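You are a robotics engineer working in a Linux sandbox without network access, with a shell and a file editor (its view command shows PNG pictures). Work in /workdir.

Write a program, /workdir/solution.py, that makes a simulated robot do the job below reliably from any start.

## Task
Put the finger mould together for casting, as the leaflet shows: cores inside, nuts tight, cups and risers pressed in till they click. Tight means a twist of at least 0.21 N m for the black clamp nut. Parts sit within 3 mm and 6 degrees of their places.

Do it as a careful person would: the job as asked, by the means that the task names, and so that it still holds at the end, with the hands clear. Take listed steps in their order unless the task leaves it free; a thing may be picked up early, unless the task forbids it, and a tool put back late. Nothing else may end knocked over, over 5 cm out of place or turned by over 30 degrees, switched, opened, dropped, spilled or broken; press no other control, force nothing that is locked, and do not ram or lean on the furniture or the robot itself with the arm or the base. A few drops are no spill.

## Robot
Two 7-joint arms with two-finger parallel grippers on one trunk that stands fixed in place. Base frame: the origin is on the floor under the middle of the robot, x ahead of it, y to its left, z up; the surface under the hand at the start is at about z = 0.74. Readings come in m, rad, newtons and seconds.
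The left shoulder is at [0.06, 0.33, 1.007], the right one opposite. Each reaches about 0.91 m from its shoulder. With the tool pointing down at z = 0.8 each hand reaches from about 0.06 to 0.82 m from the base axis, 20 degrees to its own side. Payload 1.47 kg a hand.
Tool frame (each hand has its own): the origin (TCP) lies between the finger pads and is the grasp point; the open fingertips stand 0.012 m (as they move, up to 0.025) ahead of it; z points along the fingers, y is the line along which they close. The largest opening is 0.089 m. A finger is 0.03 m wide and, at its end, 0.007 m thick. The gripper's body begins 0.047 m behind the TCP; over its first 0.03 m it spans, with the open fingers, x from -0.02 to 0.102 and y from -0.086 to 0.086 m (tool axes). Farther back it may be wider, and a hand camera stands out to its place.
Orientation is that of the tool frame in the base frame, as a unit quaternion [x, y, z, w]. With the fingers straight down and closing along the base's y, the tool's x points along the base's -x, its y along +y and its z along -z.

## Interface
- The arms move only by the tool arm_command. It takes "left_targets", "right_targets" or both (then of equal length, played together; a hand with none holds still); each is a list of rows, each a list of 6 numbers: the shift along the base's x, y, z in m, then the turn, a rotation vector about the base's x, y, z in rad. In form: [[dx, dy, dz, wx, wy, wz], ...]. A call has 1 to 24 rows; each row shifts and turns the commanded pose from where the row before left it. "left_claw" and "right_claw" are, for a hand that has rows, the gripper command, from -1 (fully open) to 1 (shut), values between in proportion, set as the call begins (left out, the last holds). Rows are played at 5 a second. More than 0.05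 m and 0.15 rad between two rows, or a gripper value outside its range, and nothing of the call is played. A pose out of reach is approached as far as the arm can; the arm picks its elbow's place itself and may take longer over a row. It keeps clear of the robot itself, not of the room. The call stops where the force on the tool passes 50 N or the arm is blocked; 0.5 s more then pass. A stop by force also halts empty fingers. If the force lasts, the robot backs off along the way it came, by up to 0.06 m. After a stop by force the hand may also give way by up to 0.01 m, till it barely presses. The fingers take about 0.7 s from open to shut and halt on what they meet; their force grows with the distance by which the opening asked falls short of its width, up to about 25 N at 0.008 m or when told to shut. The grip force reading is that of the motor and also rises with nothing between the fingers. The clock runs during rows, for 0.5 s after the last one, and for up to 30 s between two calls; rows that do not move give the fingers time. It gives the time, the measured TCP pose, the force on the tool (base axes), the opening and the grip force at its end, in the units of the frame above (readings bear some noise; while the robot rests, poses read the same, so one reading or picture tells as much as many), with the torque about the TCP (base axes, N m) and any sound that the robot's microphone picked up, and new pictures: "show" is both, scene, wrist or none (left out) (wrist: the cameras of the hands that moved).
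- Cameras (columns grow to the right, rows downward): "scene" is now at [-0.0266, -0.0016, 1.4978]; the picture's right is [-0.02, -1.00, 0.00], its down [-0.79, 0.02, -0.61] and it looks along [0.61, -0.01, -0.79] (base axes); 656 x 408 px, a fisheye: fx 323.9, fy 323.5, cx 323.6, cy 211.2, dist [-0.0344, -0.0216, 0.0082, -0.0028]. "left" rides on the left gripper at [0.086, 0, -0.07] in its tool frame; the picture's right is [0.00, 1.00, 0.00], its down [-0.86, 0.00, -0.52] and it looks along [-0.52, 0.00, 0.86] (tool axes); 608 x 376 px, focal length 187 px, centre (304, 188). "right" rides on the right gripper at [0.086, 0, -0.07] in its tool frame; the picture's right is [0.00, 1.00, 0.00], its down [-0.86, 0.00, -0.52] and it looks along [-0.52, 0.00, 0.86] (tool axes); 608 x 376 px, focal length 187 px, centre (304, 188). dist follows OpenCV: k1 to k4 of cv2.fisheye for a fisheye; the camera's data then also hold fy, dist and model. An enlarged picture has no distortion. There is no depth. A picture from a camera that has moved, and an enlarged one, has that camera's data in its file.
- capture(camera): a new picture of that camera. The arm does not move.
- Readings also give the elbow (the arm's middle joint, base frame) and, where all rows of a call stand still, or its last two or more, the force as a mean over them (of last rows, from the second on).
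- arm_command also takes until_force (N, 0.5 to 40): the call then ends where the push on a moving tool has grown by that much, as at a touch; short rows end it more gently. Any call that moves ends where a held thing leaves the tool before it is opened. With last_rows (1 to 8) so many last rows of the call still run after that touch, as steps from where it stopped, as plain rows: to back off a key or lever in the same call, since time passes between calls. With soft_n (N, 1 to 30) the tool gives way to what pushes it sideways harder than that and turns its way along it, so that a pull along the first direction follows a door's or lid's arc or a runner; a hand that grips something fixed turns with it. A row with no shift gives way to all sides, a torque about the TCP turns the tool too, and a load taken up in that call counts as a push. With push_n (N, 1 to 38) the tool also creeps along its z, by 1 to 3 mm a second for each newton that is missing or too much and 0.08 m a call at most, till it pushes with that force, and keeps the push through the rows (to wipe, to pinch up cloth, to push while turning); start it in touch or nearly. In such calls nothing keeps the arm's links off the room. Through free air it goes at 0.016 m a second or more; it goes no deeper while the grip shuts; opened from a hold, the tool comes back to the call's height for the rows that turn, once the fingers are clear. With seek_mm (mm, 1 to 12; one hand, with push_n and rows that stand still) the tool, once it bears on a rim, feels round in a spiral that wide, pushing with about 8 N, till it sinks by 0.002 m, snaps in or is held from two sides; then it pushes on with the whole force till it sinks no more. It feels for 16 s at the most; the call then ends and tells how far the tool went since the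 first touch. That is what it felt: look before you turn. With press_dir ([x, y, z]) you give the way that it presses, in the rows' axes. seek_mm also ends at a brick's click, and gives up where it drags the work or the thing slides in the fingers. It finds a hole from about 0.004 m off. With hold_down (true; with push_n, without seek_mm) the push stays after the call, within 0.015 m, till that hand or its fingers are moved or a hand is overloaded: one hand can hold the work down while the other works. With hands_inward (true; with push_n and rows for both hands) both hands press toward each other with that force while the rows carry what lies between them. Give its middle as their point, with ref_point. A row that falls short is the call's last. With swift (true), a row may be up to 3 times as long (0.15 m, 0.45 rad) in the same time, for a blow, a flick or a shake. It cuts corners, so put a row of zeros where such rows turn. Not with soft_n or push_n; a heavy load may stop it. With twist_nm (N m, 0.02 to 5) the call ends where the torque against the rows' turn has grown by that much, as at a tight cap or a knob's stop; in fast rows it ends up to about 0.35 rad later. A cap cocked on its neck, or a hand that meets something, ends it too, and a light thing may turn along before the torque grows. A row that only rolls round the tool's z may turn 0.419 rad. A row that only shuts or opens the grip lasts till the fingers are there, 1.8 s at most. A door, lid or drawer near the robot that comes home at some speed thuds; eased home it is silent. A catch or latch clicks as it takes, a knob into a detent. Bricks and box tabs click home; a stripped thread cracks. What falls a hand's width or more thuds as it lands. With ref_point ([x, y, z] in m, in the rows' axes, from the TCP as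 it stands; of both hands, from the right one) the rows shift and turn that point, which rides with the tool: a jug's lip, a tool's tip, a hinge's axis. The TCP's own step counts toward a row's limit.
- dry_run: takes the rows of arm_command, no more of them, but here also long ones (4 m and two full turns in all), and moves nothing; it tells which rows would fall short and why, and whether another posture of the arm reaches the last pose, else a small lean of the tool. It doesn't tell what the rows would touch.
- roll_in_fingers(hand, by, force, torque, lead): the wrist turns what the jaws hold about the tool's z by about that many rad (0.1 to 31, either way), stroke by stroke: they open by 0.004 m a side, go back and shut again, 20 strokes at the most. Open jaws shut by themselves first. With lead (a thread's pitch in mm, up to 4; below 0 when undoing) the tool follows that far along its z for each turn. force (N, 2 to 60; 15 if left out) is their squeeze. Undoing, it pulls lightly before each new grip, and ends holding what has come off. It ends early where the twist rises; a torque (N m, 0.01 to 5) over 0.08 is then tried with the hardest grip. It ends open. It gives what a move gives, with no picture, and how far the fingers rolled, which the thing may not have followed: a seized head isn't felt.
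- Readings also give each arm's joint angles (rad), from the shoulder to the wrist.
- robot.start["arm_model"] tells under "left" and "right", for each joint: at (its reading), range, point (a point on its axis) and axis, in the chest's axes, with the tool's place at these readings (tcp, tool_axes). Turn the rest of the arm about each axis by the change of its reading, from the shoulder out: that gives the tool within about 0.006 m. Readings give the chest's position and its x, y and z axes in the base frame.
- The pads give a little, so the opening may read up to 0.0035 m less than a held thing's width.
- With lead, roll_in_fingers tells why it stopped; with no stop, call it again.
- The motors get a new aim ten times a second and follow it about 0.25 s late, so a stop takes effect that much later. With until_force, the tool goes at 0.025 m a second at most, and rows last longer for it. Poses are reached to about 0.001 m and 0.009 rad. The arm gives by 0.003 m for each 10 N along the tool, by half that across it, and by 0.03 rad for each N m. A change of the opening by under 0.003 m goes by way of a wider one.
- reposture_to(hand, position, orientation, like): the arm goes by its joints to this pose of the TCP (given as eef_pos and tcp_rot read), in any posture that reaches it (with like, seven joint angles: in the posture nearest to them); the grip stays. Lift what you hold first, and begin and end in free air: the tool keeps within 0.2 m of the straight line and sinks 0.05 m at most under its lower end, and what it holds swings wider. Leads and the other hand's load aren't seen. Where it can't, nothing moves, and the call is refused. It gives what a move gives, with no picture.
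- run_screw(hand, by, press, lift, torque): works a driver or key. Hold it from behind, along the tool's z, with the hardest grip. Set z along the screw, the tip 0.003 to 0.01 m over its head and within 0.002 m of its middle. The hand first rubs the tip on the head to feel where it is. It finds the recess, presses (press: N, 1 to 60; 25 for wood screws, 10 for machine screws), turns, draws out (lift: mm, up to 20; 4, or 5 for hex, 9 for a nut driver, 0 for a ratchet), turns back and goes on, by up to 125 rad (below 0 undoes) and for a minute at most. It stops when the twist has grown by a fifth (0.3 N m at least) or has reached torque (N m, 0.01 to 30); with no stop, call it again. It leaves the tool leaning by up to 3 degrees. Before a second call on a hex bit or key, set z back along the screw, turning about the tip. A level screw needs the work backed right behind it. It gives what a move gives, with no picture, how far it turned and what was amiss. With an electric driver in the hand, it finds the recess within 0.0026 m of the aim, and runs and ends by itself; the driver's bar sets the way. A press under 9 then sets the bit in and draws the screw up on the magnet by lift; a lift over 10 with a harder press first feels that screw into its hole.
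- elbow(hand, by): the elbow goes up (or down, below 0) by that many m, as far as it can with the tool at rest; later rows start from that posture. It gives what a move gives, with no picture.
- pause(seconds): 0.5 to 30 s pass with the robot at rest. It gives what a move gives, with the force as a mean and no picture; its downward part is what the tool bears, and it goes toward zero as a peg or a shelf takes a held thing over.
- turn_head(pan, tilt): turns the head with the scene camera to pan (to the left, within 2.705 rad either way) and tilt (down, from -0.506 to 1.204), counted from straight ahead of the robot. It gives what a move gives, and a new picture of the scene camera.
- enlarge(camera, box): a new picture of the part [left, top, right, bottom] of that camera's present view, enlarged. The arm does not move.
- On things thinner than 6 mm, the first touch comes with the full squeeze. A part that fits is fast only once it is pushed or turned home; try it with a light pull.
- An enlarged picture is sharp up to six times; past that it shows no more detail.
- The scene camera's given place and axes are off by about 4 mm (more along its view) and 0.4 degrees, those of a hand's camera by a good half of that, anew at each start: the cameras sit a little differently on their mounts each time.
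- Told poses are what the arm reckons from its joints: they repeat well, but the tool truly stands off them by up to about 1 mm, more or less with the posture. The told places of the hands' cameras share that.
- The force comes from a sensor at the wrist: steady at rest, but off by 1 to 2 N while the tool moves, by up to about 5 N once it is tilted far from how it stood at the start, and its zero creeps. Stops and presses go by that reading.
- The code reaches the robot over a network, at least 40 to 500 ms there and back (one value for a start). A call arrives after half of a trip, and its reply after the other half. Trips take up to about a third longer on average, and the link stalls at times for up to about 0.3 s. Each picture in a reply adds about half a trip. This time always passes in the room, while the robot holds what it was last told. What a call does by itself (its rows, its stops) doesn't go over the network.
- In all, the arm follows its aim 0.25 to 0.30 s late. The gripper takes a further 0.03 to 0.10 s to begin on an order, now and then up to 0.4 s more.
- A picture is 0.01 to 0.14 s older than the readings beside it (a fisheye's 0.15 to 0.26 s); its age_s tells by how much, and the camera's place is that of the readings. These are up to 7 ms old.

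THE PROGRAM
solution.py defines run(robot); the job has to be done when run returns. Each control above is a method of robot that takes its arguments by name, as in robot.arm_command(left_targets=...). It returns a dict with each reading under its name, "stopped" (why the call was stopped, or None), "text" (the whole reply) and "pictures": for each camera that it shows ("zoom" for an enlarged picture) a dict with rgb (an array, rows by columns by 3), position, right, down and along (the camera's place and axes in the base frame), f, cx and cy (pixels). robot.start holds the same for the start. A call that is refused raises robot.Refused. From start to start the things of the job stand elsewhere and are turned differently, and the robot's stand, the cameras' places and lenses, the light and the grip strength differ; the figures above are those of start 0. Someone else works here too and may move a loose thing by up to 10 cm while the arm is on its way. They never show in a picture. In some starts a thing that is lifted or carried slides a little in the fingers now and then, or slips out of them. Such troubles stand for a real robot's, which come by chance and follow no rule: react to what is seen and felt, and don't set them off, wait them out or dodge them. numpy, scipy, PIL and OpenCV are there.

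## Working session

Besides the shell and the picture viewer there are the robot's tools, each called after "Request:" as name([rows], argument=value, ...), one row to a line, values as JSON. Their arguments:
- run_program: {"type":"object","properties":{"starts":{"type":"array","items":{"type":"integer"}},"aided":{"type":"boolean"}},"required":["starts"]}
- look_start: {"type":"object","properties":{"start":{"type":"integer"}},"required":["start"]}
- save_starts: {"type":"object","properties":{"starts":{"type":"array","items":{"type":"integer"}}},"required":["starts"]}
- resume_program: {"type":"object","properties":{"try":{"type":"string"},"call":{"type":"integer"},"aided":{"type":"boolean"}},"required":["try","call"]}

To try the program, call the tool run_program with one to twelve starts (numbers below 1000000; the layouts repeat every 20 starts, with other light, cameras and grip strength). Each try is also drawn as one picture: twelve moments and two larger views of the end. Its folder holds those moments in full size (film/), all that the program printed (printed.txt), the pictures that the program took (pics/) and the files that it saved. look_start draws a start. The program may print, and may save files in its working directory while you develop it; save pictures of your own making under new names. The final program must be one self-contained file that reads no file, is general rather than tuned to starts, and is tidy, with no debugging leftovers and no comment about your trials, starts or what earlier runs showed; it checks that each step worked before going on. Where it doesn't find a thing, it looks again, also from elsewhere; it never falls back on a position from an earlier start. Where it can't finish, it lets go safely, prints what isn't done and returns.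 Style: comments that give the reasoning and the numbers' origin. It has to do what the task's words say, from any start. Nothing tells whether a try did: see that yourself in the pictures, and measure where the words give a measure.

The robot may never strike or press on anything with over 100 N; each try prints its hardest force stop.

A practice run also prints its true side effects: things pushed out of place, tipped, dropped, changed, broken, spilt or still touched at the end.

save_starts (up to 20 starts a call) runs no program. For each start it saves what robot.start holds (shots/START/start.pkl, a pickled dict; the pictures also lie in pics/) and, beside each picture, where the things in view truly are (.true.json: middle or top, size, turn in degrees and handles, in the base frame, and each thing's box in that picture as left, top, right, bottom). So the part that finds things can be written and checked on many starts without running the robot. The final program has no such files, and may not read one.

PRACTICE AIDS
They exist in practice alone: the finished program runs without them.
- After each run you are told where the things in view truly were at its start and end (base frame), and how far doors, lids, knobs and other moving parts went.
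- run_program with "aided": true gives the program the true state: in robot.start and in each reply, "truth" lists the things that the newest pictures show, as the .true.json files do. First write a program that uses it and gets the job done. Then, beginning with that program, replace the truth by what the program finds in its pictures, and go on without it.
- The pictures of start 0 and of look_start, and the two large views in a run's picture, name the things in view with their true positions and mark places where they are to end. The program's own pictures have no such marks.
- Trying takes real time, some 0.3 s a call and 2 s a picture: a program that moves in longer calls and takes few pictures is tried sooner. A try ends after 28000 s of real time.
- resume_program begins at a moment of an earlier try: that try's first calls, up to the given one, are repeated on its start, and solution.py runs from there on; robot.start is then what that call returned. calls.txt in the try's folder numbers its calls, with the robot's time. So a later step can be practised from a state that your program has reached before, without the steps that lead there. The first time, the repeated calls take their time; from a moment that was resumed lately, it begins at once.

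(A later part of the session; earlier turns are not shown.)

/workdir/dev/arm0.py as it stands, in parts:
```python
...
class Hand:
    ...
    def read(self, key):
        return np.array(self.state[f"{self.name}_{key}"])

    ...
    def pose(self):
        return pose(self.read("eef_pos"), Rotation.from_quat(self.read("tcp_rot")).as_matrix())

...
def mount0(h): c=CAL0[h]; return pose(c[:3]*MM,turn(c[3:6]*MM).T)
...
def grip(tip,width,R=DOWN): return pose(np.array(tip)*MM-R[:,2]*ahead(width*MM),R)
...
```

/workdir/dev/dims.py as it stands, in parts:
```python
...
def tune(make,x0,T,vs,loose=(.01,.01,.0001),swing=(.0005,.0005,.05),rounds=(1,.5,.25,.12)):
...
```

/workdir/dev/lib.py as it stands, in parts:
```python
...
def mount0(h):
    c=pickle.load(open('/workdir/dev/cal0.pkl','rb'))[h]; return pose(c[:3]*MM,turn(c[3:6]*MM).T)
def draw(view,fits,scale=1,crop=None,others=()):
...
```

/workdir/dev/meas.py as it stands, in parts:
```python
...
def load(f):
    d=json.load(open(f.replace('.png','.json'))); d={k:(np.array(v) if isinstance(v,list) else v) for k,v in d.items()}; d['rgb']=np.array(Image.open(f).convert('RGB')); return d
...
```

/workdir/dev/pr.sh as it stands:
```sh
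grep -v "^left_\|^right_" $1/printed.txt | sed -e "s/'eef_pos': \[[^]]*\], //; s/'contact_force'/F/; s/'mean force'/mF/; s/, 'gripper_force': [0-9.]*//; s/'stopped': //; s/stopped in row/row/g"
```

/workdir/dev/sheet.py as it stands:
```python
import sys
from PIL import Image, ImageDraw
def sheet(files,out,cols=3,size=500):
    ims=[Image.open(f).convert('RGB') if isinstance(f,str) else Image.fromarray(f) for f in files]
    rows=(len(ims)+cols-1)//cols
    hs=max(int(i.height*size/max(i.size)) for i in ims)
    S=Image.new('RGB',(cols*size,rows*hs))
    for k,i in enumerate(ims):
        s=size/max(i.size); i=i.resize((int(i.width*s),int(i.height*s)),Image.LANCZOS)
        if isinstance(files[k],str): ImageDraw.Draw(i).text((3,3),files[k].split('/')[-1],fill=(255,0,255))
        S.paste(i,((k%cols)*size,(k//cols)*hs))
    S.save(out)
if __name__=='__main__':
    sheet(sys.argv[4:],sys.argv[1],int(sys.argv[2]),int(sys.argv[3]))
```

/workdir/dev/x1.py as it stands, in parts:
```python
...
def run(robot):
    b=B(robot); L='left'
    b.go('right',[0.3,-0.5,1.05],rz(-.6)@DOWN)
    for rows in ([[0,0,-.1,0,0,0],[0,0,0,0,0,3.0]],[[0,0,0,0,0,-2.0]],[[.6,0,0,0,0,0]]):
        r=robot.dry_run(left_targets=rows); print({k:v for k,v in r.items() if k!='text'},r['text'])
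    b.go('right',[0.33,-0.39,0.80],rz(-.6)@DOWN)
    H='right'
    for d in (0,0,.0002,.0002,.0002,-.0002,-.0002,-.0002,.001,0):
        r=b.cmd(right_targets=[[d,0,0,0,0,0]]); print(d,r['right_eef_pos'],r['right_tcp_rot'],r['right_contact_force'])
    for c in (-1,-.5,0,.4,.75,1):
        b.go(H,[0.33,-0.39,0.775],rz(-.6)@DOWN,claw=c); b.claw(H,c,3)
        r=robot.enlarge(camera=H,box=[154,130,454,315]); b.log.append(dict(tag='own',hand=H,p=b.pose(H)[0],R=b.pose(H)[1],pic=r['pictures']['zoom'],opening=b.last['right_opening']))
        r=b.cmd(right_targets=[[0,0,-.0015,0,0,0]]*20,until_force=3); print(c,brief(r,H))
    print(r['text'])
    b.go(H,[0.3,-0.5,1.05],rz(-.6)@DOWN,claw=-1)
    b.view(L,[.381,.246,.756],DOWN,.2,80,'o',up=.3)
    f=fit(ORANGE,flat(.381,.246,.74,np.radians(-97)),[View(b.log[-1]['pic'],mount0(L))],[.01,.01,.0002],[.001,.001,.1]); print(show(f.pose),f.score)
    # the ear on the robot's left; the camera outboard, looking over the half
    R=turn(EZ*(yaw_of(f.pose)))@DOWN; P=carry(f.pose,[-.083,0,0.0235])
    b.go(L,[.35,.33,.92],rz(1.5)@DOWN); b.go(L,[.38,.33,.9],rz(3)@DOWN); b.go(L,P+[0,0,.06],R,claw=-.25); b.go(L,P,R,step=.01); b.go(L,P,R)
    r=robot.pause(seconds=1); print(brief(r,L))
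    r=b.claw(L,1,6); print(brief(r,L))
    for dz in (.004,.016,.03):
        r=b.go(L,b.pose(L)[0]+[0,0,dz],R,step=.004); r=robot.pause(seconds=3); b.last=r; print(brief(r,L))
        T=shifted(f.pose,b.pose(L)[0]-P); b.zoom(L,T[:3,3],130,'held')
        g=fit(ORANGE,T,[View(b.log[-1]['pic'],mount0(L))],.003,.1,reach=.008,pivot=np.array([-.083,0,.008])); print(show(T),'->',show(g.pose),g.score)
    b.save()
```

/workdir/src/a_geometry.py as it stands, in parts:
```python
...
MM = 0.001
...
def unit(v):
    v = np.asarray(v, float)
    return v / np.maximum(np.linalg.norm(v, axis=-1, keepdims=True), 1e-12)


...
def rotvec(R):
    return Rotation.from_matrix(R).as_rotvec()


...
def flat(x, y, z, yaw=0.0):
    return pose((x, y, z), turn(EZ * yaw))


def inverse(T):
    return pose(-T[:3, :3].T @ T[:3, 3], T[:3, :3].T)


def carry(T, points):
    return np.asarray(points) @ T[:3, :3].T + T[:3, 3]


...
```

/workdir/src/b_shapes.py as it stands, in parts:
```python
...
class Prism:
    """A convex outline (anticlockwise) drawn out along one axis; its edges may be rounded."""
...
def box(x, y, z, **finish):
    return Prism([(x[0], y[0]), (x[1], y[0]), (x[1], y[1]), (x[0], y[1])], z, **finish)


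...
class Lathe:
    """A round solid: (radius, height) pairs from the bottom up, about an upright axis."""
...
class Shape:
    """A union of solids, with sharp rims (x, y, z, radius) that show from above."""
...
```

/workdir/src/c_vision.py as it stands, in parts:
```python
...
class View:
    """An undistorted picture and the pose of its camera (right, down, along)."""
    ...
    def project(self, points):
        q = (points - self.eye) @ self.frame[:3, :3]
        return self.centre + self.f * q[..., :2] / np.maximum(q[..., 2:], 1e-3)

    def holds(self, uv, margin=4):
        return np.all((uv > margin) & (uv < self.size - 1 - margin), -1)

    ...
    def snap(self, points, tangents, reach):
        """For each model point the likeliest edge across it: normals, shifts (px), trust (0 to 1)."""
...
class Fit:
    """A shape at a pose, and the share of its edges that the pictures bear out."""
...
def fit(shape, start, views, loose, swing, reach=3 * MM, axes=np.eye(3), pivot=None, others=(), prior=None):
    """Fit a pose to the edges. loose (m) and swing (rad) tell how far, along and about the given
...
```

Request:
resume_program(try="015_start0", call=161)

```text
start 0: the program ran to its end; ended at 575 s after 69 calls; force stops 0; side effects: none; picture: runs/016_start0/film.png
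truly, at the start (base frame, m): clamp plate middle [0.525, 0.005, 0.773], turned -90.0 degrees; orange mould half middle [0.381, 0.246, 0.748], turned -97.0 degrees; grey mould half middle [0.551, 0.273, 0.748], turned -96.0 degrees; finger core middle [0.418, -0.299, 0.767], turned -88.0 degrees; finger core middle [0.456, -0.224, 0.766], turned -121.0 degrees; finger core middle [0.481, -0.402, 0.748], turned -158.0 degrees; steel dowel middle [0.415, 0.109, 0.758], turned 147.0 degrees; clamp washer middle [0.428, -0.046, 0.744], turned -143.0 degrees; steel dowel middle [0.316, 0.081, 0.758], turned -54.0 degrees; clamp washer middle [0.527, -0.405, 0.744], turned -173.0 degrees; pouring cup middle [0.553, -0.126, 0.751], turned -167.0 degrees; vent riser middle [0.601, 0.14, 0.761], turned 0.0 degrees; pouring cup middle [0.637, 0.0, 0.758], turned -18.0 degrees; vent riser middle [0.651, -0.242, 0.761], turned -28.0 degrees; pouring cup middle [0.545, -0.352, 0.752], turned -34.0 degrees; vent riser middle [0.6, -0.12, 0.746], turned -11.0 degrees
truly, at the end (base frame, m): clamp plate middle [0.525, 0.006, 0.773], turned -90.0 degrees; orange mould half middle [0.524, 0.006, 0.758], turned -90.0 degrees; grey mould half middle [0.524, 0.006, 0.774], turned -90.0 degrees; finger core middle [0.516, 0.006, 0.768], turned -89.0 degrees; finger core middle [0.515, 0.04, 0.768], turned -90.0 degrees; finger core middle [0.516, -0.028, 0.768], turned -89.0 degrees; steel dowel middle [0.566, 0.062, 0.768], turned 151.0 degrees; clamp washer middle [0.524, 0.088, 0.786], turned -142.0 degrees; clamp washer middle [0.527, -0.405, 0.744], turned -173.0 degrees; pouring cup middle [0.553, -0.126, 0.751], turned -167.0 degrees; vent riser middle [0.561, 0.001, 0.803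], turned 1.0 degrees; pouring cup middle [0.496, 0.006, 0.794], turned 72.0 degrees; pouring cup middle [0.55, -0.354, 0.752], turned -38.0 degrees; black clamp nut middle [0.524, 0.089, 0.801], turned 64.0 degrees; black clamp nut middle [0.351, -0.089, 0.75], turned 36.0 degrees; mould leaflet middle [0.782, 0.068, 0.873], turned -92.0 degrees
e': 24.7, 'heard': 'snap'}
heard: snap | stopped in row 12 (left hand): the force on the tool changed by as much as was asked; the commanded pose now lies on the row's line, as far along as the tool got
0 [ 0.716  0.825 -0.8  ] [-2.19 -1.66 -0.48] 
1 [ 0.716  0.825 -0.8  ] [-2.95 -1.07  1.29] 
2 [ 0.716  0.825 -0.8  ] [-3.81 -0.55  2.91] 
3 [ 0.716  0.825 -0.8  ] [-4.52  0.13  5.01] 
4 [ 0.616  0.825 -0.8  ] [-5.31  0.88  7.07] 
5 [ 0.616  0.825 -0.8  ] [-6.1   1.49  8.8 ] 
6 [ 0.616  0.825 -0.8  ] [-6.83  2.14 10.73] 
7 [ 0.616  0.925 -0.8  ] [-7.47  2.74 12.67] 
8 [ 0.716  0.825 -0.7  ] [-6.89  2.86 13.69] 
9 [ 0.616  0.925 -0.6  ] [-9.23  4.05 16.46] 
10 [ 0.516  0.925 -0.5  ] [-10.03   4.74  18.22] 
11 [ 0.316  0.925 -0.2  ] [-8.84  4.7  19.1 ] 
  in hand cup [-0.164  0.115 -0.673] [-0.402 -5.048  0.007] 0.94 523.4
  see cup [495.68   5.86 776.4 ] yaw 90.45 z [-0.001 -0.005  1.   ] 0.96
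  see riser [600.85 140.76 739.96] yaw 90.00 z [-0. -0.  1.] 1.0
  down [-0.059  0.548  0.463 -4.047  1.302 -0.013] None
  shut {'stopped': None, 'time_s': 539.9, 'eef_pos': [0.6008, 0.1402, 0.7908], 'contact_force': [0.2, -0.5, 0.3], 'mean force': [0.21, -0.41, 0.14], 'moment': [0.07, 0.04, 0.01], 'opening': 0.0129, 'gripper_force': 25.1}
  in hand riser [-3.293  0.771  2.975] [ 1.807 36.392 -0.071] 0.95 544.5
  see grey half [523.75   6.46 766.14] yaw -89.39 z [ 0. -0.  1.] 0.83
  lower [-0.605  0.576 -4.16  -1.788 -2.289  1.997] {'stopped': 'stopped in row 9 (', 'time_s': 549.8, 'eef_pos': [0.5592, 0.0022, 0.8331], 'contact_force': [0.4, -0.3, 0.3], 'moment': [0.02, 0.03, 0.02], 'opening': 0.0129, 'gripper_force': 24.9}
stopped in row 9 (left hand): the force on the tool changed by as much as was asked; the commanded pose now lies on the row's line, as far along as the tool got
0 [ 0.195  0.776 -4.06 ] [ 0.85 -0.34  1.78] 
1 [ 0.195  0.976 -4.06 ] [-0.09  0.16  4.  ] 
2 [ 0.095  0.976 -3.96 ] [-0.35 -0.35  5.49] 
3 [-0.205  1.176 -3.96 ] [-1.04  0.41  7.09] 
4 [-0.705  1.376 -4.16 ] [-0.87  0.23  8.09] 
5 [-0.805  1.676 -4.16 ] [-0.65  0.43  9.16] 
6 [-0.805  2.176 -3.96 ] [-1.14  0.85 10.64] 
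7 [-1.205  2.476 -3.86 ] [-1.37  0.19 11.89] 
8 [-1.705  2.276 -3.86 ] [-0.97  0.41 13.09] 
9 [-2.005  2.676 -3.86 ] [-1.25  0.49 14.45] 
10 [-2.205  2.976 -3.96 ] [-1.33 -0.13 15.39] 
11 [-2.305  2.976 -3.86 ] [-0.75 -0.09 16.55] 
  in hand riser [-0.684 -0.011  0.63 ] [-1.552  3.993  0.086] 0.97 568.0
  see riser [560.68   2.8  780.85] yaw 90.61 z [-0.003 -0.002  1.   ] 0.99
```

```bash
cd /workdir; sh dev/pr.sh runs/016_start0 | cut -c1-230; python dev/sheet.py pics/a.png 4 400 runs/016_start0/v*.jpg
```

```text
{None, 'time_s': 470.9, F: [0.7, -2.6, -0.1], mF: [0.83, -1.8, -0.02], 'moment': [0.03, 0.07, 0.08], 'opening': 0.032}
0 0.014001864649508262 {None, 'time_s': 472.6, F: [1.2, -3.7, 0.0], mF: [1.32, -3.68, -0.13], 'moment': [0.13, 0.08, 0.19], 'opening': 0.032} 
1 0.03599514460133566 {None, 'time_s': 474.4, F: [0.8, -3.7, -0.2], mF: [0.78, -3.93, 0.02], 'moment': [-0.05, 0.0, 0.24], 'opening': 0.0317} 
2 0.04998762003528937 {None, 'time_s': 476.1, F: [1.0, -3.5, 0.0], mF: [0.92, -3.69, 0.03], 'moment': [-0.01, -0.02, 0.18], 'opening': 0.0317} 
3 0.07403916837333904 {None, 'time_s': 477.8, F: [1.9, -3.6, 0.2], mF: [1.86, -3.93, 0.13], 'moment': [0.08, -0.01, 0.15], 'opening': 0.0317} 
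4 0.09403297679176928 {None, 'time_s': 479.5, F: [2.6, -4.1, -0.2], mF: [1.97, -4.27, -0.06], 'moment': [-0.08, -0.03, 0.2], 'opening': 0.0317} 
  see cup [636.9    1.09 740.27] yaw -0.00 z [-0. -0.  1.] 0.97
  down [-0.206 -0.111 -0.135  0.05   1.816 -4.004] None
  shut {None, 'time_s': 493.2, F: [0.3, -0.2, 0.8], mF: [0.26, -0.24, 0.34], 'moment': [0.0, 0.06, 0.01], 'opening': 0.0271}
  in hand cup [ 0.117  0.741 -0.408] [-11.217   2.917   0.035] 0.9 499.5
  see grey half [523.67   6.67 766.15] yaw -89.55 z [-0. -0.  1.] 0.86
  lower [ 0.816  0.825 -0.8   -2.689  2.933 -3.473] {'row 12 ', 'time_s': 505.2, F: [0.8, -2.3, -2.7], 'moment': [-0.07, -0.14, 0.01], 'opening': 0.0271, 'heard': 'snap'}
heard: snap | row 12 (left hand): the force on the tool changed by as much as was asked; the commanded pose now lies on the row's line, as far along as the tool got
0 [ 0.716  0.825 -0.8  ] [-2.19 -1.66 -0.48] 
1 [ 0.716  0.825 -0.8  ] [-2.95 -1.07  1.29] 
2 [ 0.716  0.825 -0.8  ] [-3.81 -0.55  2.91] 
3 [ 0.716  0.825 -0.8  ] [-4.52  0.13  5.01] 
4 [ 0.616  0.825 -0.8  ] [-5.31  0.88  7.07] 
5 [ 0.616  0.825 -0.8  ] [-6.1   1.49  8.8 ] 
6 [ 0.616  0.825 -0.8  ] [-6.83  2.14 10.73] 
7 [ 0.616  0.925 -0.8  ] [-7.47  2.74 12.67] 
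8 [ 0.716  0.825 -0.7  ] [-6.89  2.86 13.69] 
9 [ 0.616  0.925 -0.6  ] [-9.23  4.05 16.46] 
10 [ 0.516  0.925 -0.5  ] [-10.03   4.74  18.22] 
11 [ 0.316  0.925 -0.2  ] [-8.84  4.7  19.1 ] 
  in hand cup [-0.164  0.115 -0.673] [-0.402 -5.048  0.007] 0.94 523.4
  see cup [495.68   5.86 776.4 ] yaw 90.45 z [-0.001 -0.005  1.   ] 0.96
  see riser [600.85 140.76 739.96] yaw 90.00 z [-0. -0.  1.] 1.0
  down [-0.059  0.548  0.463 -4.047  1.302 -0.013] None
  shut {None, 'time_s': 539.9, F: [0.2, -0.5, 0.3], mF: [0.21, -0.41, 0.14], 'moment': [0.07, 0.04, 0.01], 'opening': 0.0129}
  in hand riser [-3.293  0.771  2.975] [ 1.807 36.392 -0.071] 0.95 544.5
  see grey half [523.75   6.46 766.14] yaw -89.39 z [ 0. -0.  1.] 0.83
  lower [-0.605  0.576 -4.16  -1.788 -2.289  1.997] {'row 9 (', 'time_s': 549.8, F: [0.4, -0.3, 0.3], 'moment': [0.02, 0.03, 0.02], 'opening': 0.0129}
row 9 (left hand): the force on the tool changed by as much as was asked; the commanded pose now lies on the row's line, as far along as the tool got
0 [ 0.195  0.776 -4.06 ] [ 0.85 -0.34  1.78] 
1 [ 0.195  0.976 -4.06 ] [-0.09  0.16  4.  ] 
2 [ 0.095  0.976 -3.96 ] [-0.35 -0.35  5.49] 
3 [-0.205  1.176 -3.96 ] [-1.04  0.41  7.09] 
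4 [-0.705  1.376 -4.16 ] [-0.87  0.23  8.09] 
5 [-0.805  1.676 -4.16 ] [-0.65  0.43  9.16] 
6 [-0.805  2.176 -3.96 ] [-1.14  0.85 10.64] 
7 [-1.205  2.476 -3.86 ] [-1.37  0.19 11.89] 
8 [-1.705  2.276 -3.86 ] [-0.97  0.41 13.09] 
9 [-2.005  2.676 -3.86 ] [-1.25  0.49 14.45] 
10 [-2.205  2.976 -3.96 ] [-1.33 -0.13 15.39] 
11 [-2.305  2.976 -3.86 ] [-0.75 -0.09 16.55] 
  in hand riser [-0.684 -0.011  0.63 ] [-1.552  3.993  0.086] 0.97 568.0
  see riser [560.68   2.8  780.85] yaw 90.61 z [-0.003 -0.002  1.   ] 0.99
```

View /workdir/pics/a.png

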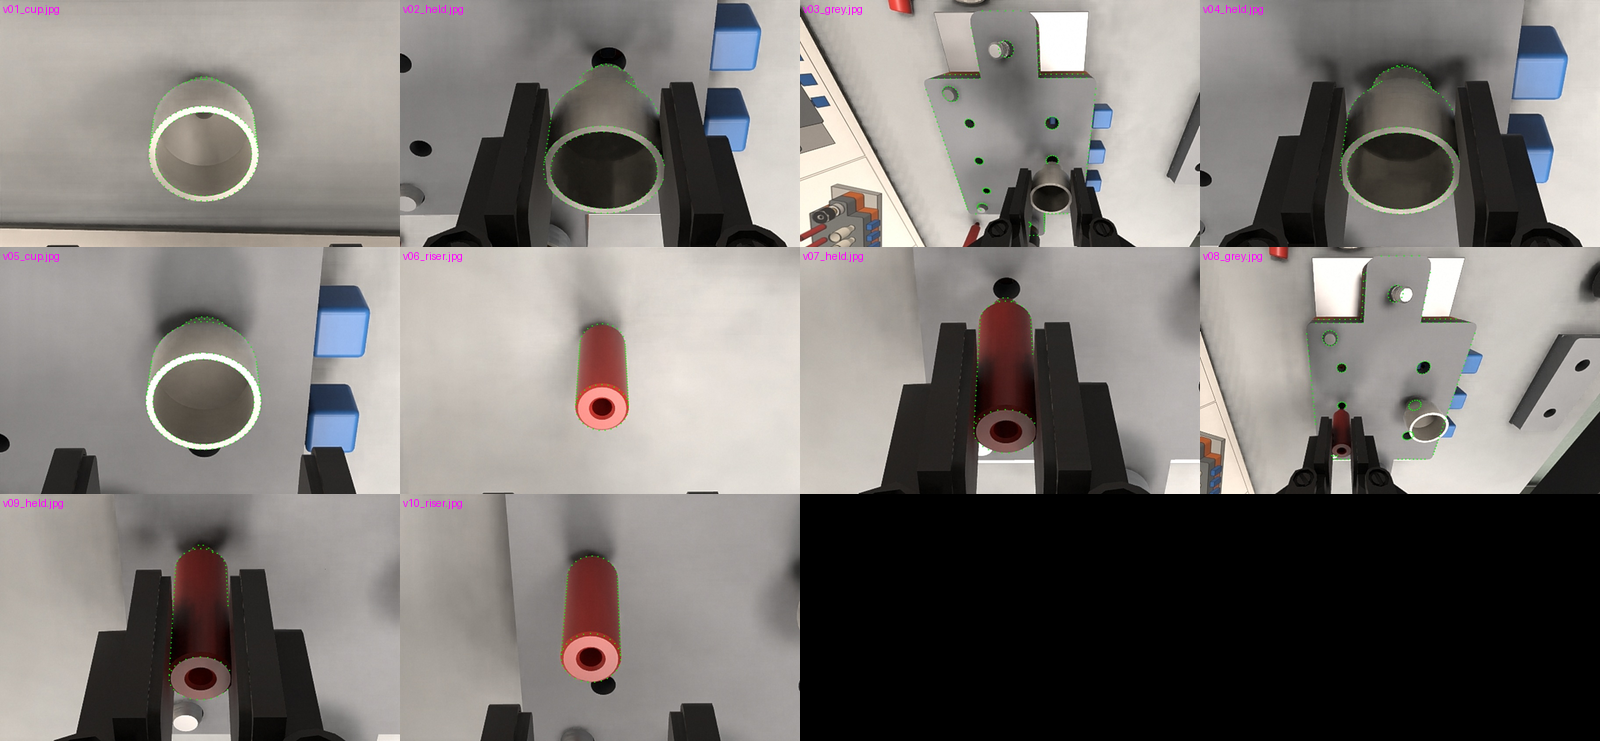

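```bash
cd /workdir
grep -h -o '"name": "black clamp nut"[^}]*' shots/*/pics/*.true.json | cut -c1-170 | head -3; python dev/sheet.py pics/a.png 2 900 runs/016_start0/v07*.jpg runs/016_start0/v09*.jpg runs/015_start0/v04*.jpg runs/015_start0/v05*.jpg
```

```text
"name": "black clamp nut", "centre": [0.319, 0.11, 0.75], "size": [0.032, 0.032, 0.02], "yaw": -14.0, "tilt": 0, "foot_top_z": [0.74, 0.76], "box": [287, 19, 312, 52]
"name": "black clamp nut", "centre": [0.319, 0.11, 0.75], "size": [0.032, 0.032, 0.02], "yaw": -14.0, "tilt": 0, "foot_top_z": [0.74, 0.76]
"name": "black clamp nut", "centre": [0.319, 0.11, 0.75], "size": [0.032, 0.032, 0.02], "yaw": -14.0, "tilt": 0, "foot_top_z": [0.74, 0.76], "box": [265, 327, 279, 341]
```

View /workdir/pics/a.png

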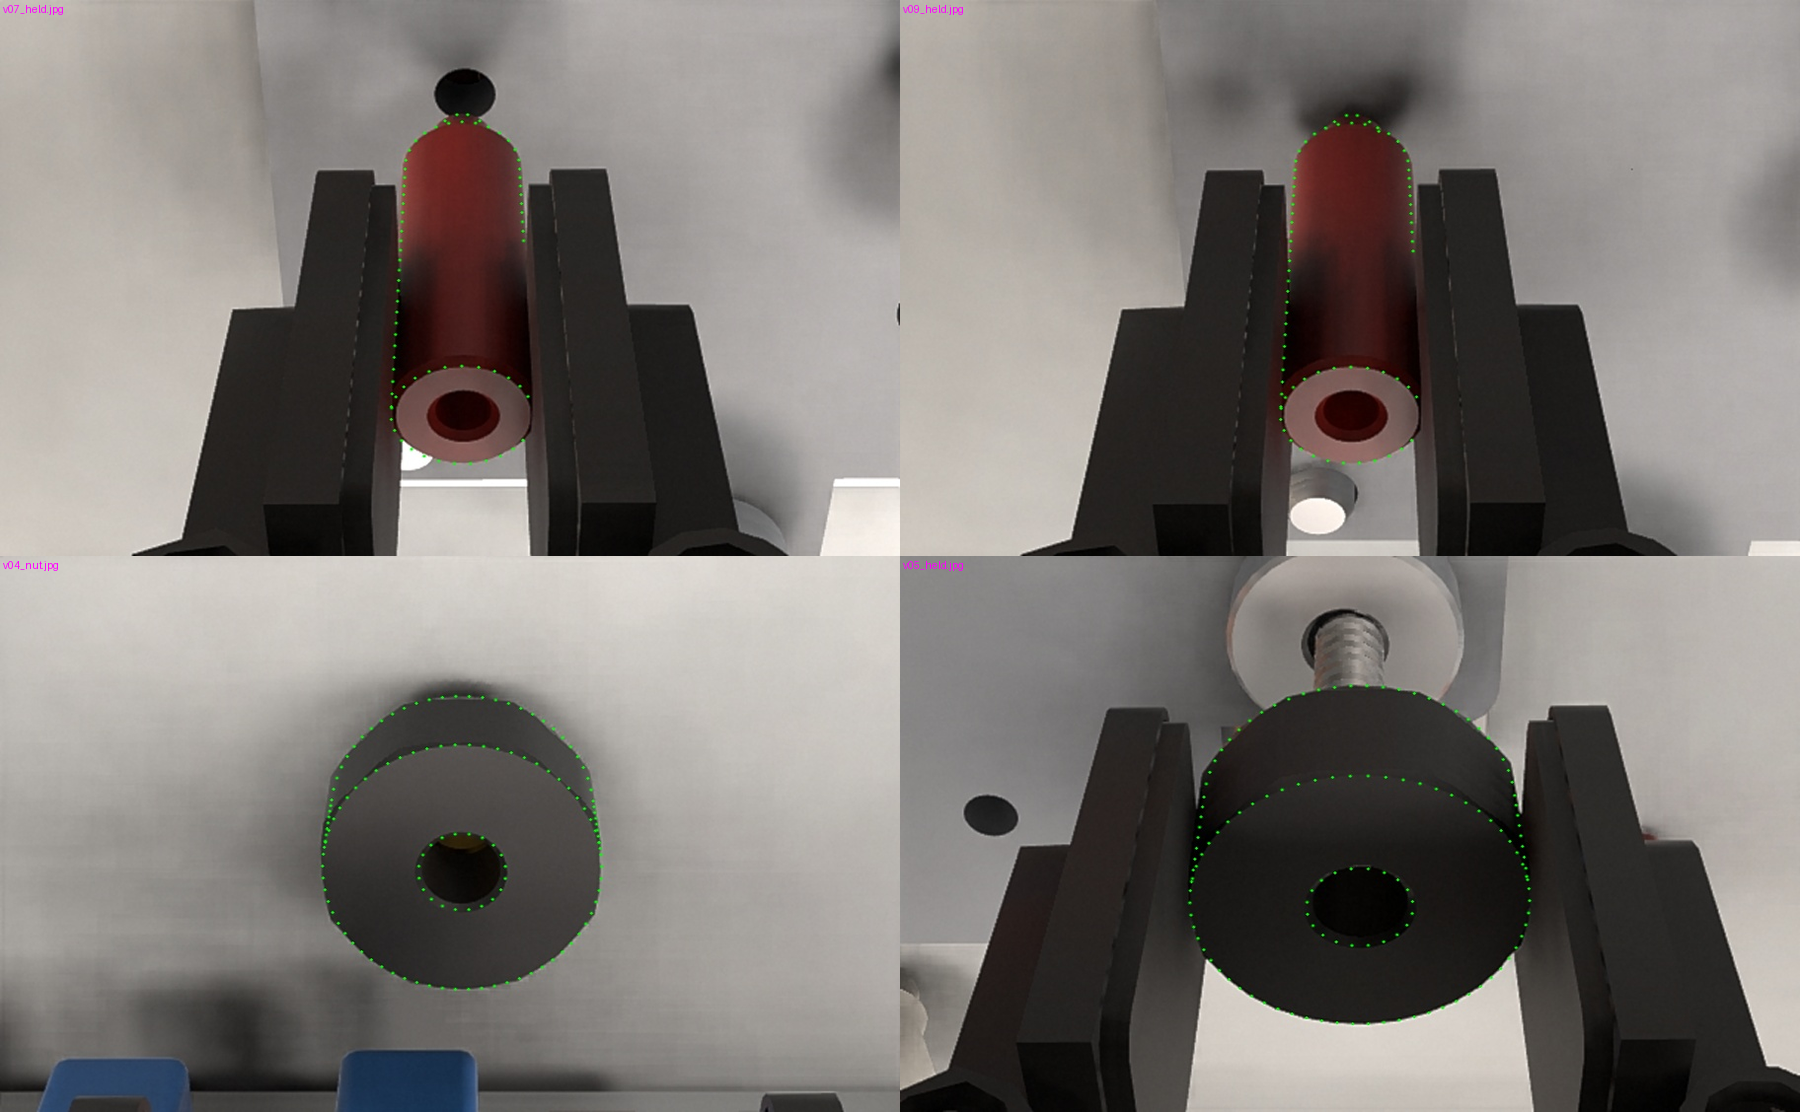

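```bash
cd /workdir
python - <<'E'
exec(open('dev/lib.py').read())
L=pickle.load(open('runs/007_start0/log.pkl','rb'))
for i,e in enumerate(L): print(i,e['tag'],e.get('hand'),e.get('opening'),round(e['pic']['f']),round(e['pic']['cx']),round(e['pic']['cy']),[k for k in e if k not in('tag','pic')])
E
python dev/sheet.py pics/a.png 2 800 shots/3/pics/000_left.png shots/7/pics/000_right.png; cat dev/sheet.py dev/dims.py
```

```text
0 own right 0.0888 379 304 118 ['hand', 'p', 'R', 'opening']
1 own right 0.0667 379 304 118 ['hand', 'p', 'R', 'opening']
2 own right 0.0439 379 304 118 ['hand', 'p', 'R', 'opening']
3 own right 0.0267 379 304 118 ['hand', 'p', 'R', 'opening']
4 own right 0.0112 379 304 118 ['hand', 'p', 'R', 'opening']
5 own right 0.0 379 304 118 ['hand', 'p', 'R', 'opening']
6 o left 0.0888 440 304 324 ['hand', 'p', 'R', 'box', 'truth', 'opening']
7 held left 0.038 333 304 41 ['hand', 'p', 'R', 'box', 'truth', 'opening']
8 held left 0.038 333 306 41 ['hand', 'p', 'R', 'box', 'truth', 'opening']
9 held left 0.038 333 304 41 ['hand', 'p', 'R', 'box', 'truth', 'opening']
import sys
from PIL import Image, ImageDraw
def sheet(files,out,cols=3,size=500):
    ims=[Image.open(f).convert('RGB') if isinstance(f,str) else Image.fromarray(f) for f in files]
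    rows=(len(ims)+cols-1)//cols
    hs=max(int(i.height*size/max(i.size)) for i in ims)
    S=Image.new('RGB',(cols*size,rows*hs))
    for k,i in enumerate(ims):
        s=size/max(i.size); i=i.resize((int(i.width*s),int(i.height*s)),Image.LANCZOS)
        if isinstance(files[k],str): ImageDraw.Draw(i).text((3,3),files[k].split('/')[-1],fill=(255,0,255))
        S.paste(i,((k%cols)*size,(k//cols)*hs))
    S.save(out)
if __name__=='__main__':
    sheet(sys.argv[4:],sys.argv[1],int(sys.argv[2]),int(sys.argv[3]))
exec(open('/workdir/dev/lib.py').read())
def cost(shape,T,vs):
    c=n=0
    for v in vs:
        p,t,w=v.edges(shape,T)
        if len(p)<5: continue
        sc=v.f/np.linalg.norm(v.eye-T[:3,3]); _,s,tr=v.snap(p,t,max(2.5,1.0*MM*sc)); e=s/(0.5+0.15*MM*sc)
        c+=np.sum(w*tr/(1+e**2)); n+=w.sum()
    return -c/n
def tune(make,x0,T,vs,loose=(.01,.01,.0001),swing=(.0005,.0005,.05),rounds=(1,.5,.25,.12)):
    x=dict(x0); sh=make(**x); T=fit(sh,T,vs,loose,swing).pose; best=cost(sh,T,vs); print(sh.name,'start',round(best,3))
    for d in rounds:
        for k in x:
            for sg in (1,-1):
                while True:
                    y=dict(x); y[k]+=sg*d; s2=make(**y); T2=fit(s2,T,vs,loose,swing,reach=1.2*MM).pose; c=cost(s2,T2,vs)
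                    if c<best-1e-4: x,best,T,sh=y,c,T2,s2
                    else: break
    print(round(best,3),{k:round(v,2) for k,v in x.items()},show(T)); return Fit(sh,T)
```

View /workdir/pics/a.png

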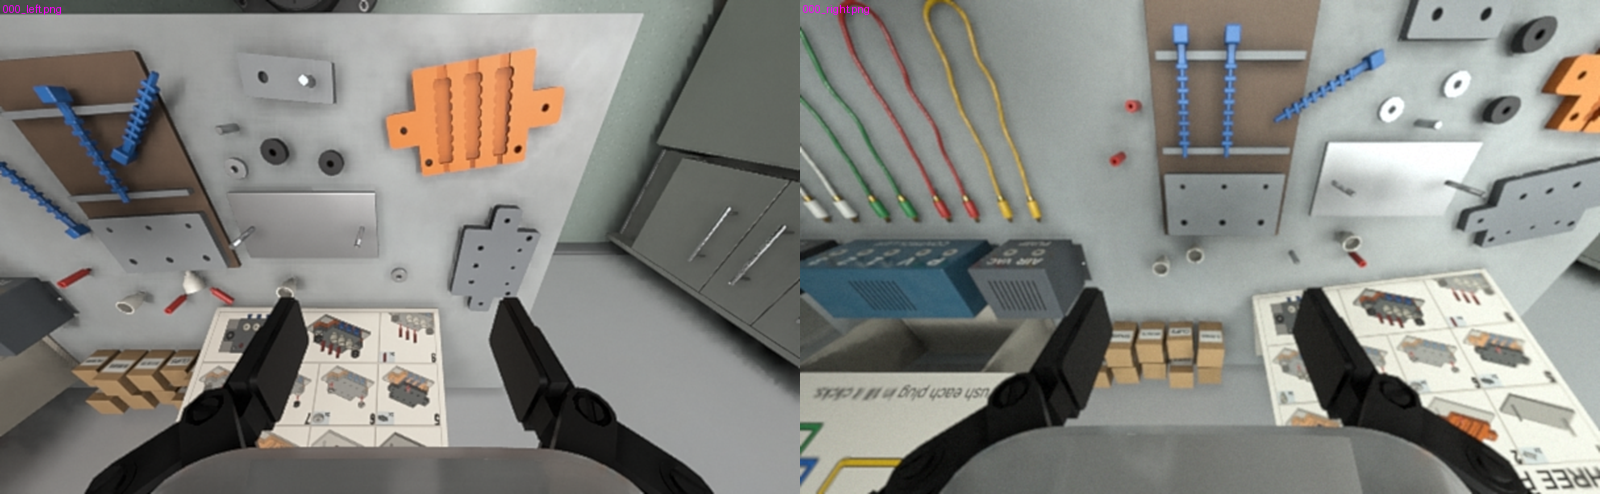

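```bash
cd /workdir; cat > dev/t_jaw.py <<'E'
exec(open('dev/dims.py').read())
L=pickle.load(open('runs/007_start0/log.pkl','rb'))
def jaws(w,tip=12.4,px=14.5,pt=2,p0=-39,p1=-1,bx=15.5,bt=7,b0=-40,rx=7,rt=13.5,r1=-8.5,dy=0):
    S=[]
    for s in (-1,1):
        Y=lambda a,b: sorted((s*(w/2+dy+a),s*(w/2+dy+b)))
        S+=[box((-px,px),Y(0,pt),(tip+p0,tip+p1),corner=2),box((-bx,bx),Y(pt,bt),(tip+b0,tip),corner=2)]
    return Shape('jaws',S,step=1.5)
if __name__=='__main__':
    ims=[]
    for i in (0,3,6):
        e=L[i]; v=View(e['pic'],mount0(e['hand'])); T=pose(e['p'],e['R']); w=e['opening']*1000
        im=draw(v,[Fit(jaws(w,tip=np.interp(w,[27,89],[25.1,12.4])),T)],3,crop=50); ims.append(im[:,:im.shape[1]//2+ (200 if i==3 else 0)])
    sheet(ims,'pics/a.png',3,650)
E
python dev/t_jaw.py
```

```text
(no output)
```

View /workdir/pics/a.png

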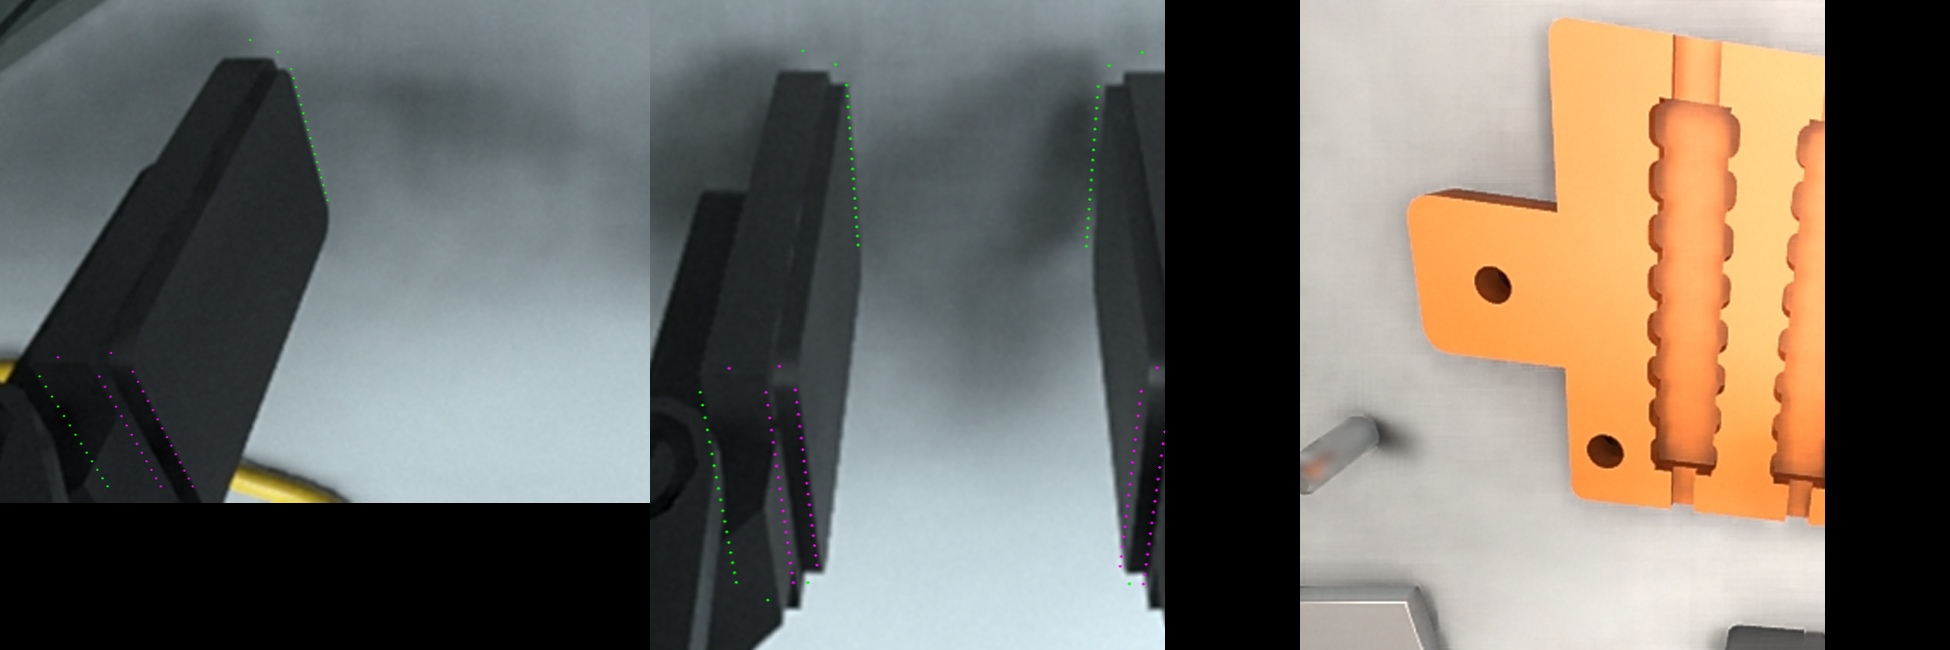

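```bash
cd /workdir; cat > dev/t_jaw.py <<'E'
exec(open('dev/dims.py').read())
L=pickle.load(open('runs/007_start0/log.pkl','rb'))
class Wires:
    def __init__(self, lines):
        ends=np.array(lines,float)*MM; ends=np.vstack([ends,ends*[1,-1,1]])
        self.points=np.vstack([np.linspace(a,b,12) for a,b in ends]); self.tangents=np.repeat(unit(ends[:,1]-ends[:,0]),12,0)
        self.middle=self.points.mean(0); self.radius=.05
    def outline(self,eye): return self.points,self.tangents,np.ones(len(self.points))
lines=np.array([[(-11,44.4,11.4),(12,44.4,11.4)],[(-14.5,44.4,8),(-14.5,44.4,-22)],[(15.5,51.4,9),(15.5,51.4,-4)],[(13,47.5,11.5),(13,50.3,11.5)],[(7,57.9,1),(7,57.9,-20)]])
S0=pickle.load(open('shots/0/start.pkl','rb'))
def tcp(s,h): return pose(s[h+'_eef_pos'],Rotation.from_quat(s[h+'_tcp_rot']).as_matrix())
data=[(View(L[0]['pic'],mount0('right')),pose(L[0]['p'],L[0]['R']))]+[(View(S0['pictures'][h],mount0(h)),tcp(S0,h)) for h in('left','right')]
def resid(W,v,T,reach):
    n,s,t=v.snap(carry(T,W.points),W.tangents@T[:3,:3].T,reach); return n,s,t
for it,reach in enumerate((8,4,2,2)):
    W=Wires(lines); v,T=data[0]; n,s,t=resid(W,v,T,reach); P=carry(T,W.points); uv=v.project(P)
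    pull=np.stack([np.sum((v.project(P+1e-5*T[:3,k])-uv)*n,1) for k in range(3)],1)/1e-2
    for i in range(len(lines)):
        ax=[2,0,0,2,1][i]; A=[];b=[]
        for side in (0,1):
            for j in range(12):
                k=(side*len(lines)+i)*12+j; sg=-1 if side and ax==1 else 1
                A.append(pull[k,ax]*sg*t[k]); b.append(s[k]*t[k])
        A,b=np.array(A),np.array(b); d=A@b/(A@A); lines[i,:,ax]+=d
print(lines.round(2).tolist())
W=Wires(lines); ims=[]
for v,T in data:
    n,s,t=resid(W,v,T,2); print((s.reshape(-1,12).mean(1)).round(2),t.reshape(-1,12).mean(1).round(1))
    ims.append(draw(v,[Fit(W,T)],3 if v.f>200 else 6,crop=40))
sheet(ims,'pics/a.png',2,900)
def calib(pic,T):
    v=View(pic); f=Fit(W,T)
    for reach in (.006,.002): f=fit(W,f.pose,[v],.004,.003,reach=reach,pivot=carry(inverse(T),v.eye),prior=T)
    m=inverse(v.told)@T@inverse(f.pose)@v.told
    return np.r_[m[:3,3],-rotvec(m[:3,:3])]*1000,f.score
print(calib(L[0]['pic'],data[0][1]),pickle.load(open('dev/cal0.pkl','rb')))
R=[]
for k in range(20):
    s=pickle.load(open(f'shots/{k}/start.pkl','rb'))
    for h in('left','right'):
        c,sc=calib(s['pictures'][h],tcp(s,h)); R.append(np.r_[c,sc])
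R=np.array(R); print(R[:6]); print(R.mean(0),R.std(0),R[:,6].min(),abs(R).max(0))
E
python dev/t_jaw.py
```

```text
[[[-11.0, 44.4, 10.45], [12.0, 44.4, 10.45]], [[-14.86, 44.4, 8.0], [-14.86, 44.4, -22.0]], [[15.25, 51.4, 9.0], [15.25, 51.4, -4.0]], [[13.0, 47.5, 12.15], [13.0, 50.3, 12.15]], [[7.0, 58.47, 1.0], [7.0, 58.47, -20.0]]]
[-0.82  0.93  0.79  0.2   0.6  -0.82  0.9   0.74  0.2   0.66] [1.  1.  1.  1.  0.9 1.  1.  1.  1.  0.9]
[-1.52  1.19  1.57  0.36  0.6  -1.52  1.03  1.64 -0.07  1.46] [1.  0.7 1.  0.9 1.  1.  1.  1.  1.  1. ]
[-0.39  0.48 -0.37 -0.66 -0.57  0.55 -0.19  0.37  0.74  0.21] [1.  1.  1.  1.  0.9 1.  1.  1.  1.  1. ]
(array([ 0.8  , -0.488, -0.553,  0.116,  1.079,  3.777]), np.float64(0.9886109814078664)) {'right': array([ 0.506, -0.756, -0.491,  2.501, -2.214,  6.767,  0.   ]), 'left': array([ 1.112,  1.207, -6.21 ,  0.331, -1.522,  0.206,  0.   ])}
[[ 0.268  1.398 -6.254  0.103 -0.428 -1.526  1.   ]
 [ 1.094 -0.84  -0.291 -0.17   0.777  3.48   0.987]
 [-2.192  0.709  2.357 -0.498 -0.062 -1.08   0.983]
 [-1.72  -3.809 -1.177 -0.154  0.406  0.632  0.987]
 [ 0.695  0.851 -2.42   0.022 -0.385 -1.453  1.   ]
 [ 0.163 -0.23   4.142 -0.213 -1.088 -3.958  0.983]]
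[-0.017  0.476 -0.478 -0.134  0.044  0.097  0.979] [1.262 1.631 2.698 0.185 0.404 1.583 0.028] 0.8676379775706079 [2.476 4.001 6.836 0.498 1.088 3.958 1.   ]
```

View /workdir/pics/a.png

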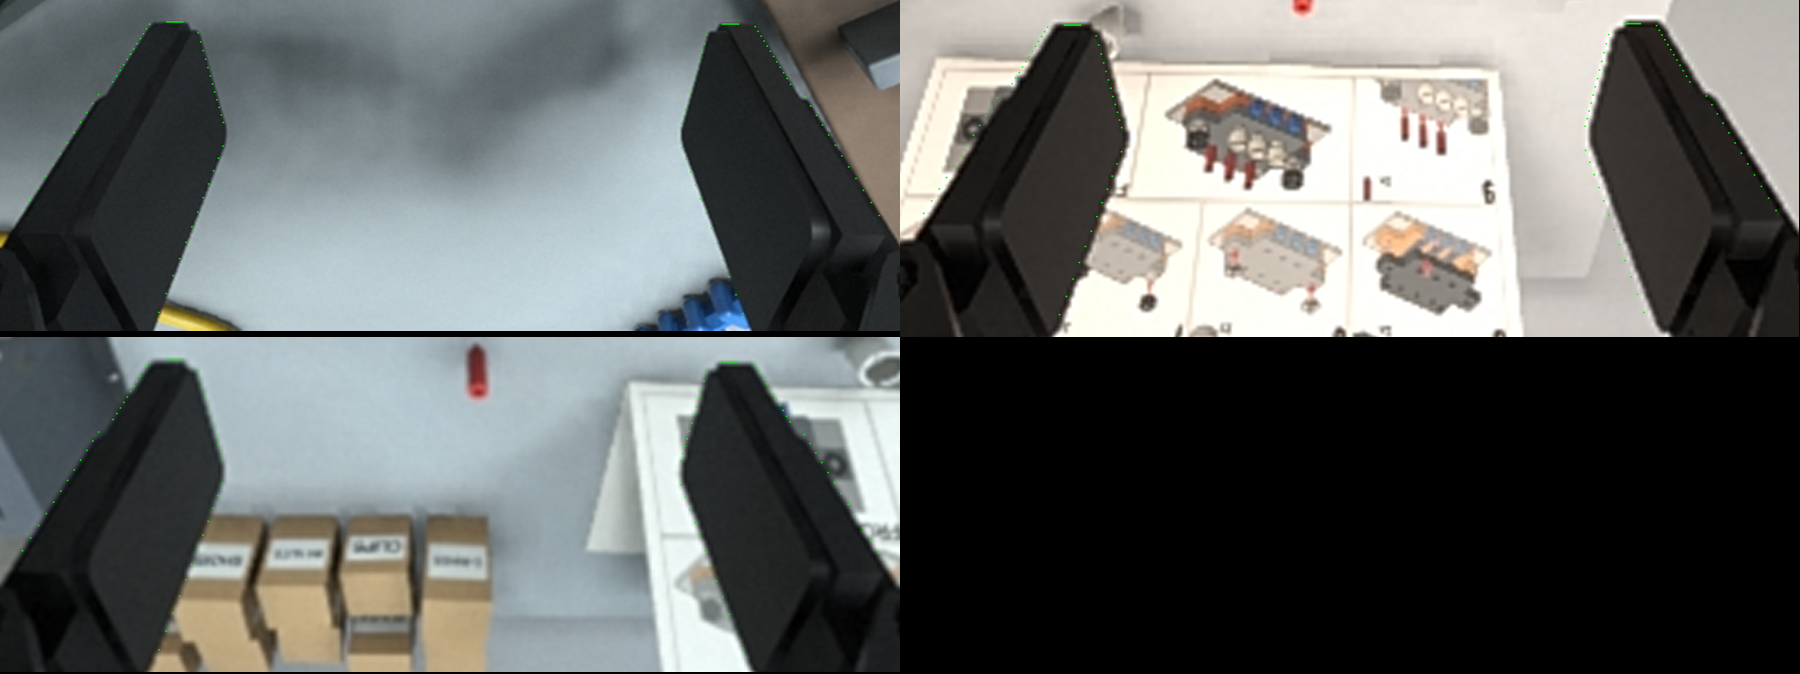

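```bash
cd /workdir
cat > dev/t_dim.py <<'E'
exec(open('dev/dims.py').read())
def octagon(r,z): return Prism([(r*np.cos(a),r*np.sin(a)) for a in (np.arange(8)+.5)*np.pi/4],z)
def logs(run,tag=None): return [View(e['pic'],mount0(e['hand'])) for e in pickle.load(open(f'runs/{run}_start0/log.pkl','rb')) if e.get('pic') is not None and 'hand' in e and (tag is None or e['tag']==tag)]
allv=logs('003')+logs('004')
def near(P,n=5,more=()):
    P=np.array(P); c=[(v.f/np.linalg.norm(v.eye-P),v) for v in allv if v.holds(v.project(P),60)]
    c=sorted(c,key=lambda x:-x[0])[:n]; print([round(x[0]/1000,1) for x in c]); return [x[1] for x in c]+list(more)
ims=[]
def riser(r=6.4,h=43,cr=5.8,ch=.7,b=3.15,s=7,sr=3.45,tr=2.4): return Shape('riser',[Lathe([(tr,0),(sr,2),(sr,s),(r,s),(r,h-ch),(cr,h)])],[(0,0,h,b)])
vs=near((.601,.14,.76),4,logs('016','riser')[:1]); f=tune(riser,dict(r=6.4,h=43,cr=5.8,ch=.7,b=3.15,s=7),flat(.601,.1405,.74),vs,rounds=(.4,.2,.1)); ims+=[draw(v,[f],3,30) for v in (vs[0],vs[1],vs[-1])]
def nut(r=16,h=20,cr=14.8,ch=1.2,b=4.6,s=7,hr=8.8): return Shape('nut',[Lathe([(hr,0),(hr,s)]),octagon(r,(s,h-ch)),Lathe([(cr,s),(cr,h)])],[(0,0,h,b)])
vs=near((.425,.046,.75),3,logs('015','nut')[:1]); T=max((fit(nut(),flat(.425,.046,.74,a),vs,(.01,.01,.0001),(.0005,.0005,.3)) for a in (0,.26,.52)),key=lambda f:f.score).pose
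f=tune(nut,dict(r=16,h=20,cr=14.8,ch=1.2,b=4.6,s=7),T,vs,rounds=(.4,.2,.1)); ims+=[draw(v,[f],3,30) for v in (vs[0],vs[1],vs[-1])]
def cup(r=13.4,h=37,b=11.8,s=7,c=11,k=21,cr=8): return Shape('cup',[Lathe([(3.7,0),(5,2),(5,s),(cr,s),(cr,c),(r,k),(r,h)])],[(0,0,h,b)])
vs=near((.637,0,.76),4,logs('016','cup')[:1]); f=tune(cup,dict(r=13.4,h=37,b=11.8,s=7,c=11,k=21,cr=8),flat(.637,.001,.74),vs,rounds=(.4,.2,.1)); ims+=[draw(v,[f],3,30) for v in (vs[0],vs[1],vs[-1])]
sheet(ims,'pics/a.png',3,420)
E
time python dev/t_dim.py
```

```text
[np.float64(2.7), np.float64(1.6), np.float64(1.5), np.float64(1.5)]
riser start -0.608
-0.701 {'r': 6.3, 'h': 42.6, 'cr': 5.7, 'ch': 0.5, 'b': 2.35, 's': 7.4} [601.46 141.06 740.07] yaw 0.02 z [-0.001  0.     1.   ]
[np.float64(6.6), np.float64(5.6), np.float64(2.5)]
nut start -0.473
-0.665 {'r': 16.1, 'h': 19.9, 'cr': 15.3, 'ch': 0.8, 'b': 5.0, 's': 6.9} [425.69  46.13 740.01] yaw 0.98 z [-0.  0.  1.]
[np.float64(5.2), np.float64(2.4), np.float64(0.6)]
cup start -0.602
-0.64 {'r': 13.5, 'h': 37.1, 'b': 11.9, 's': 7.1, 'c': 11.8, 'k': 20.6, 'cr': 8} [637.06   1.03 740.  ] yaw 0.00 z [-0. -0.  1.]
real	0m12.889s
user	0m12.690s
sys	0m0.355s
```

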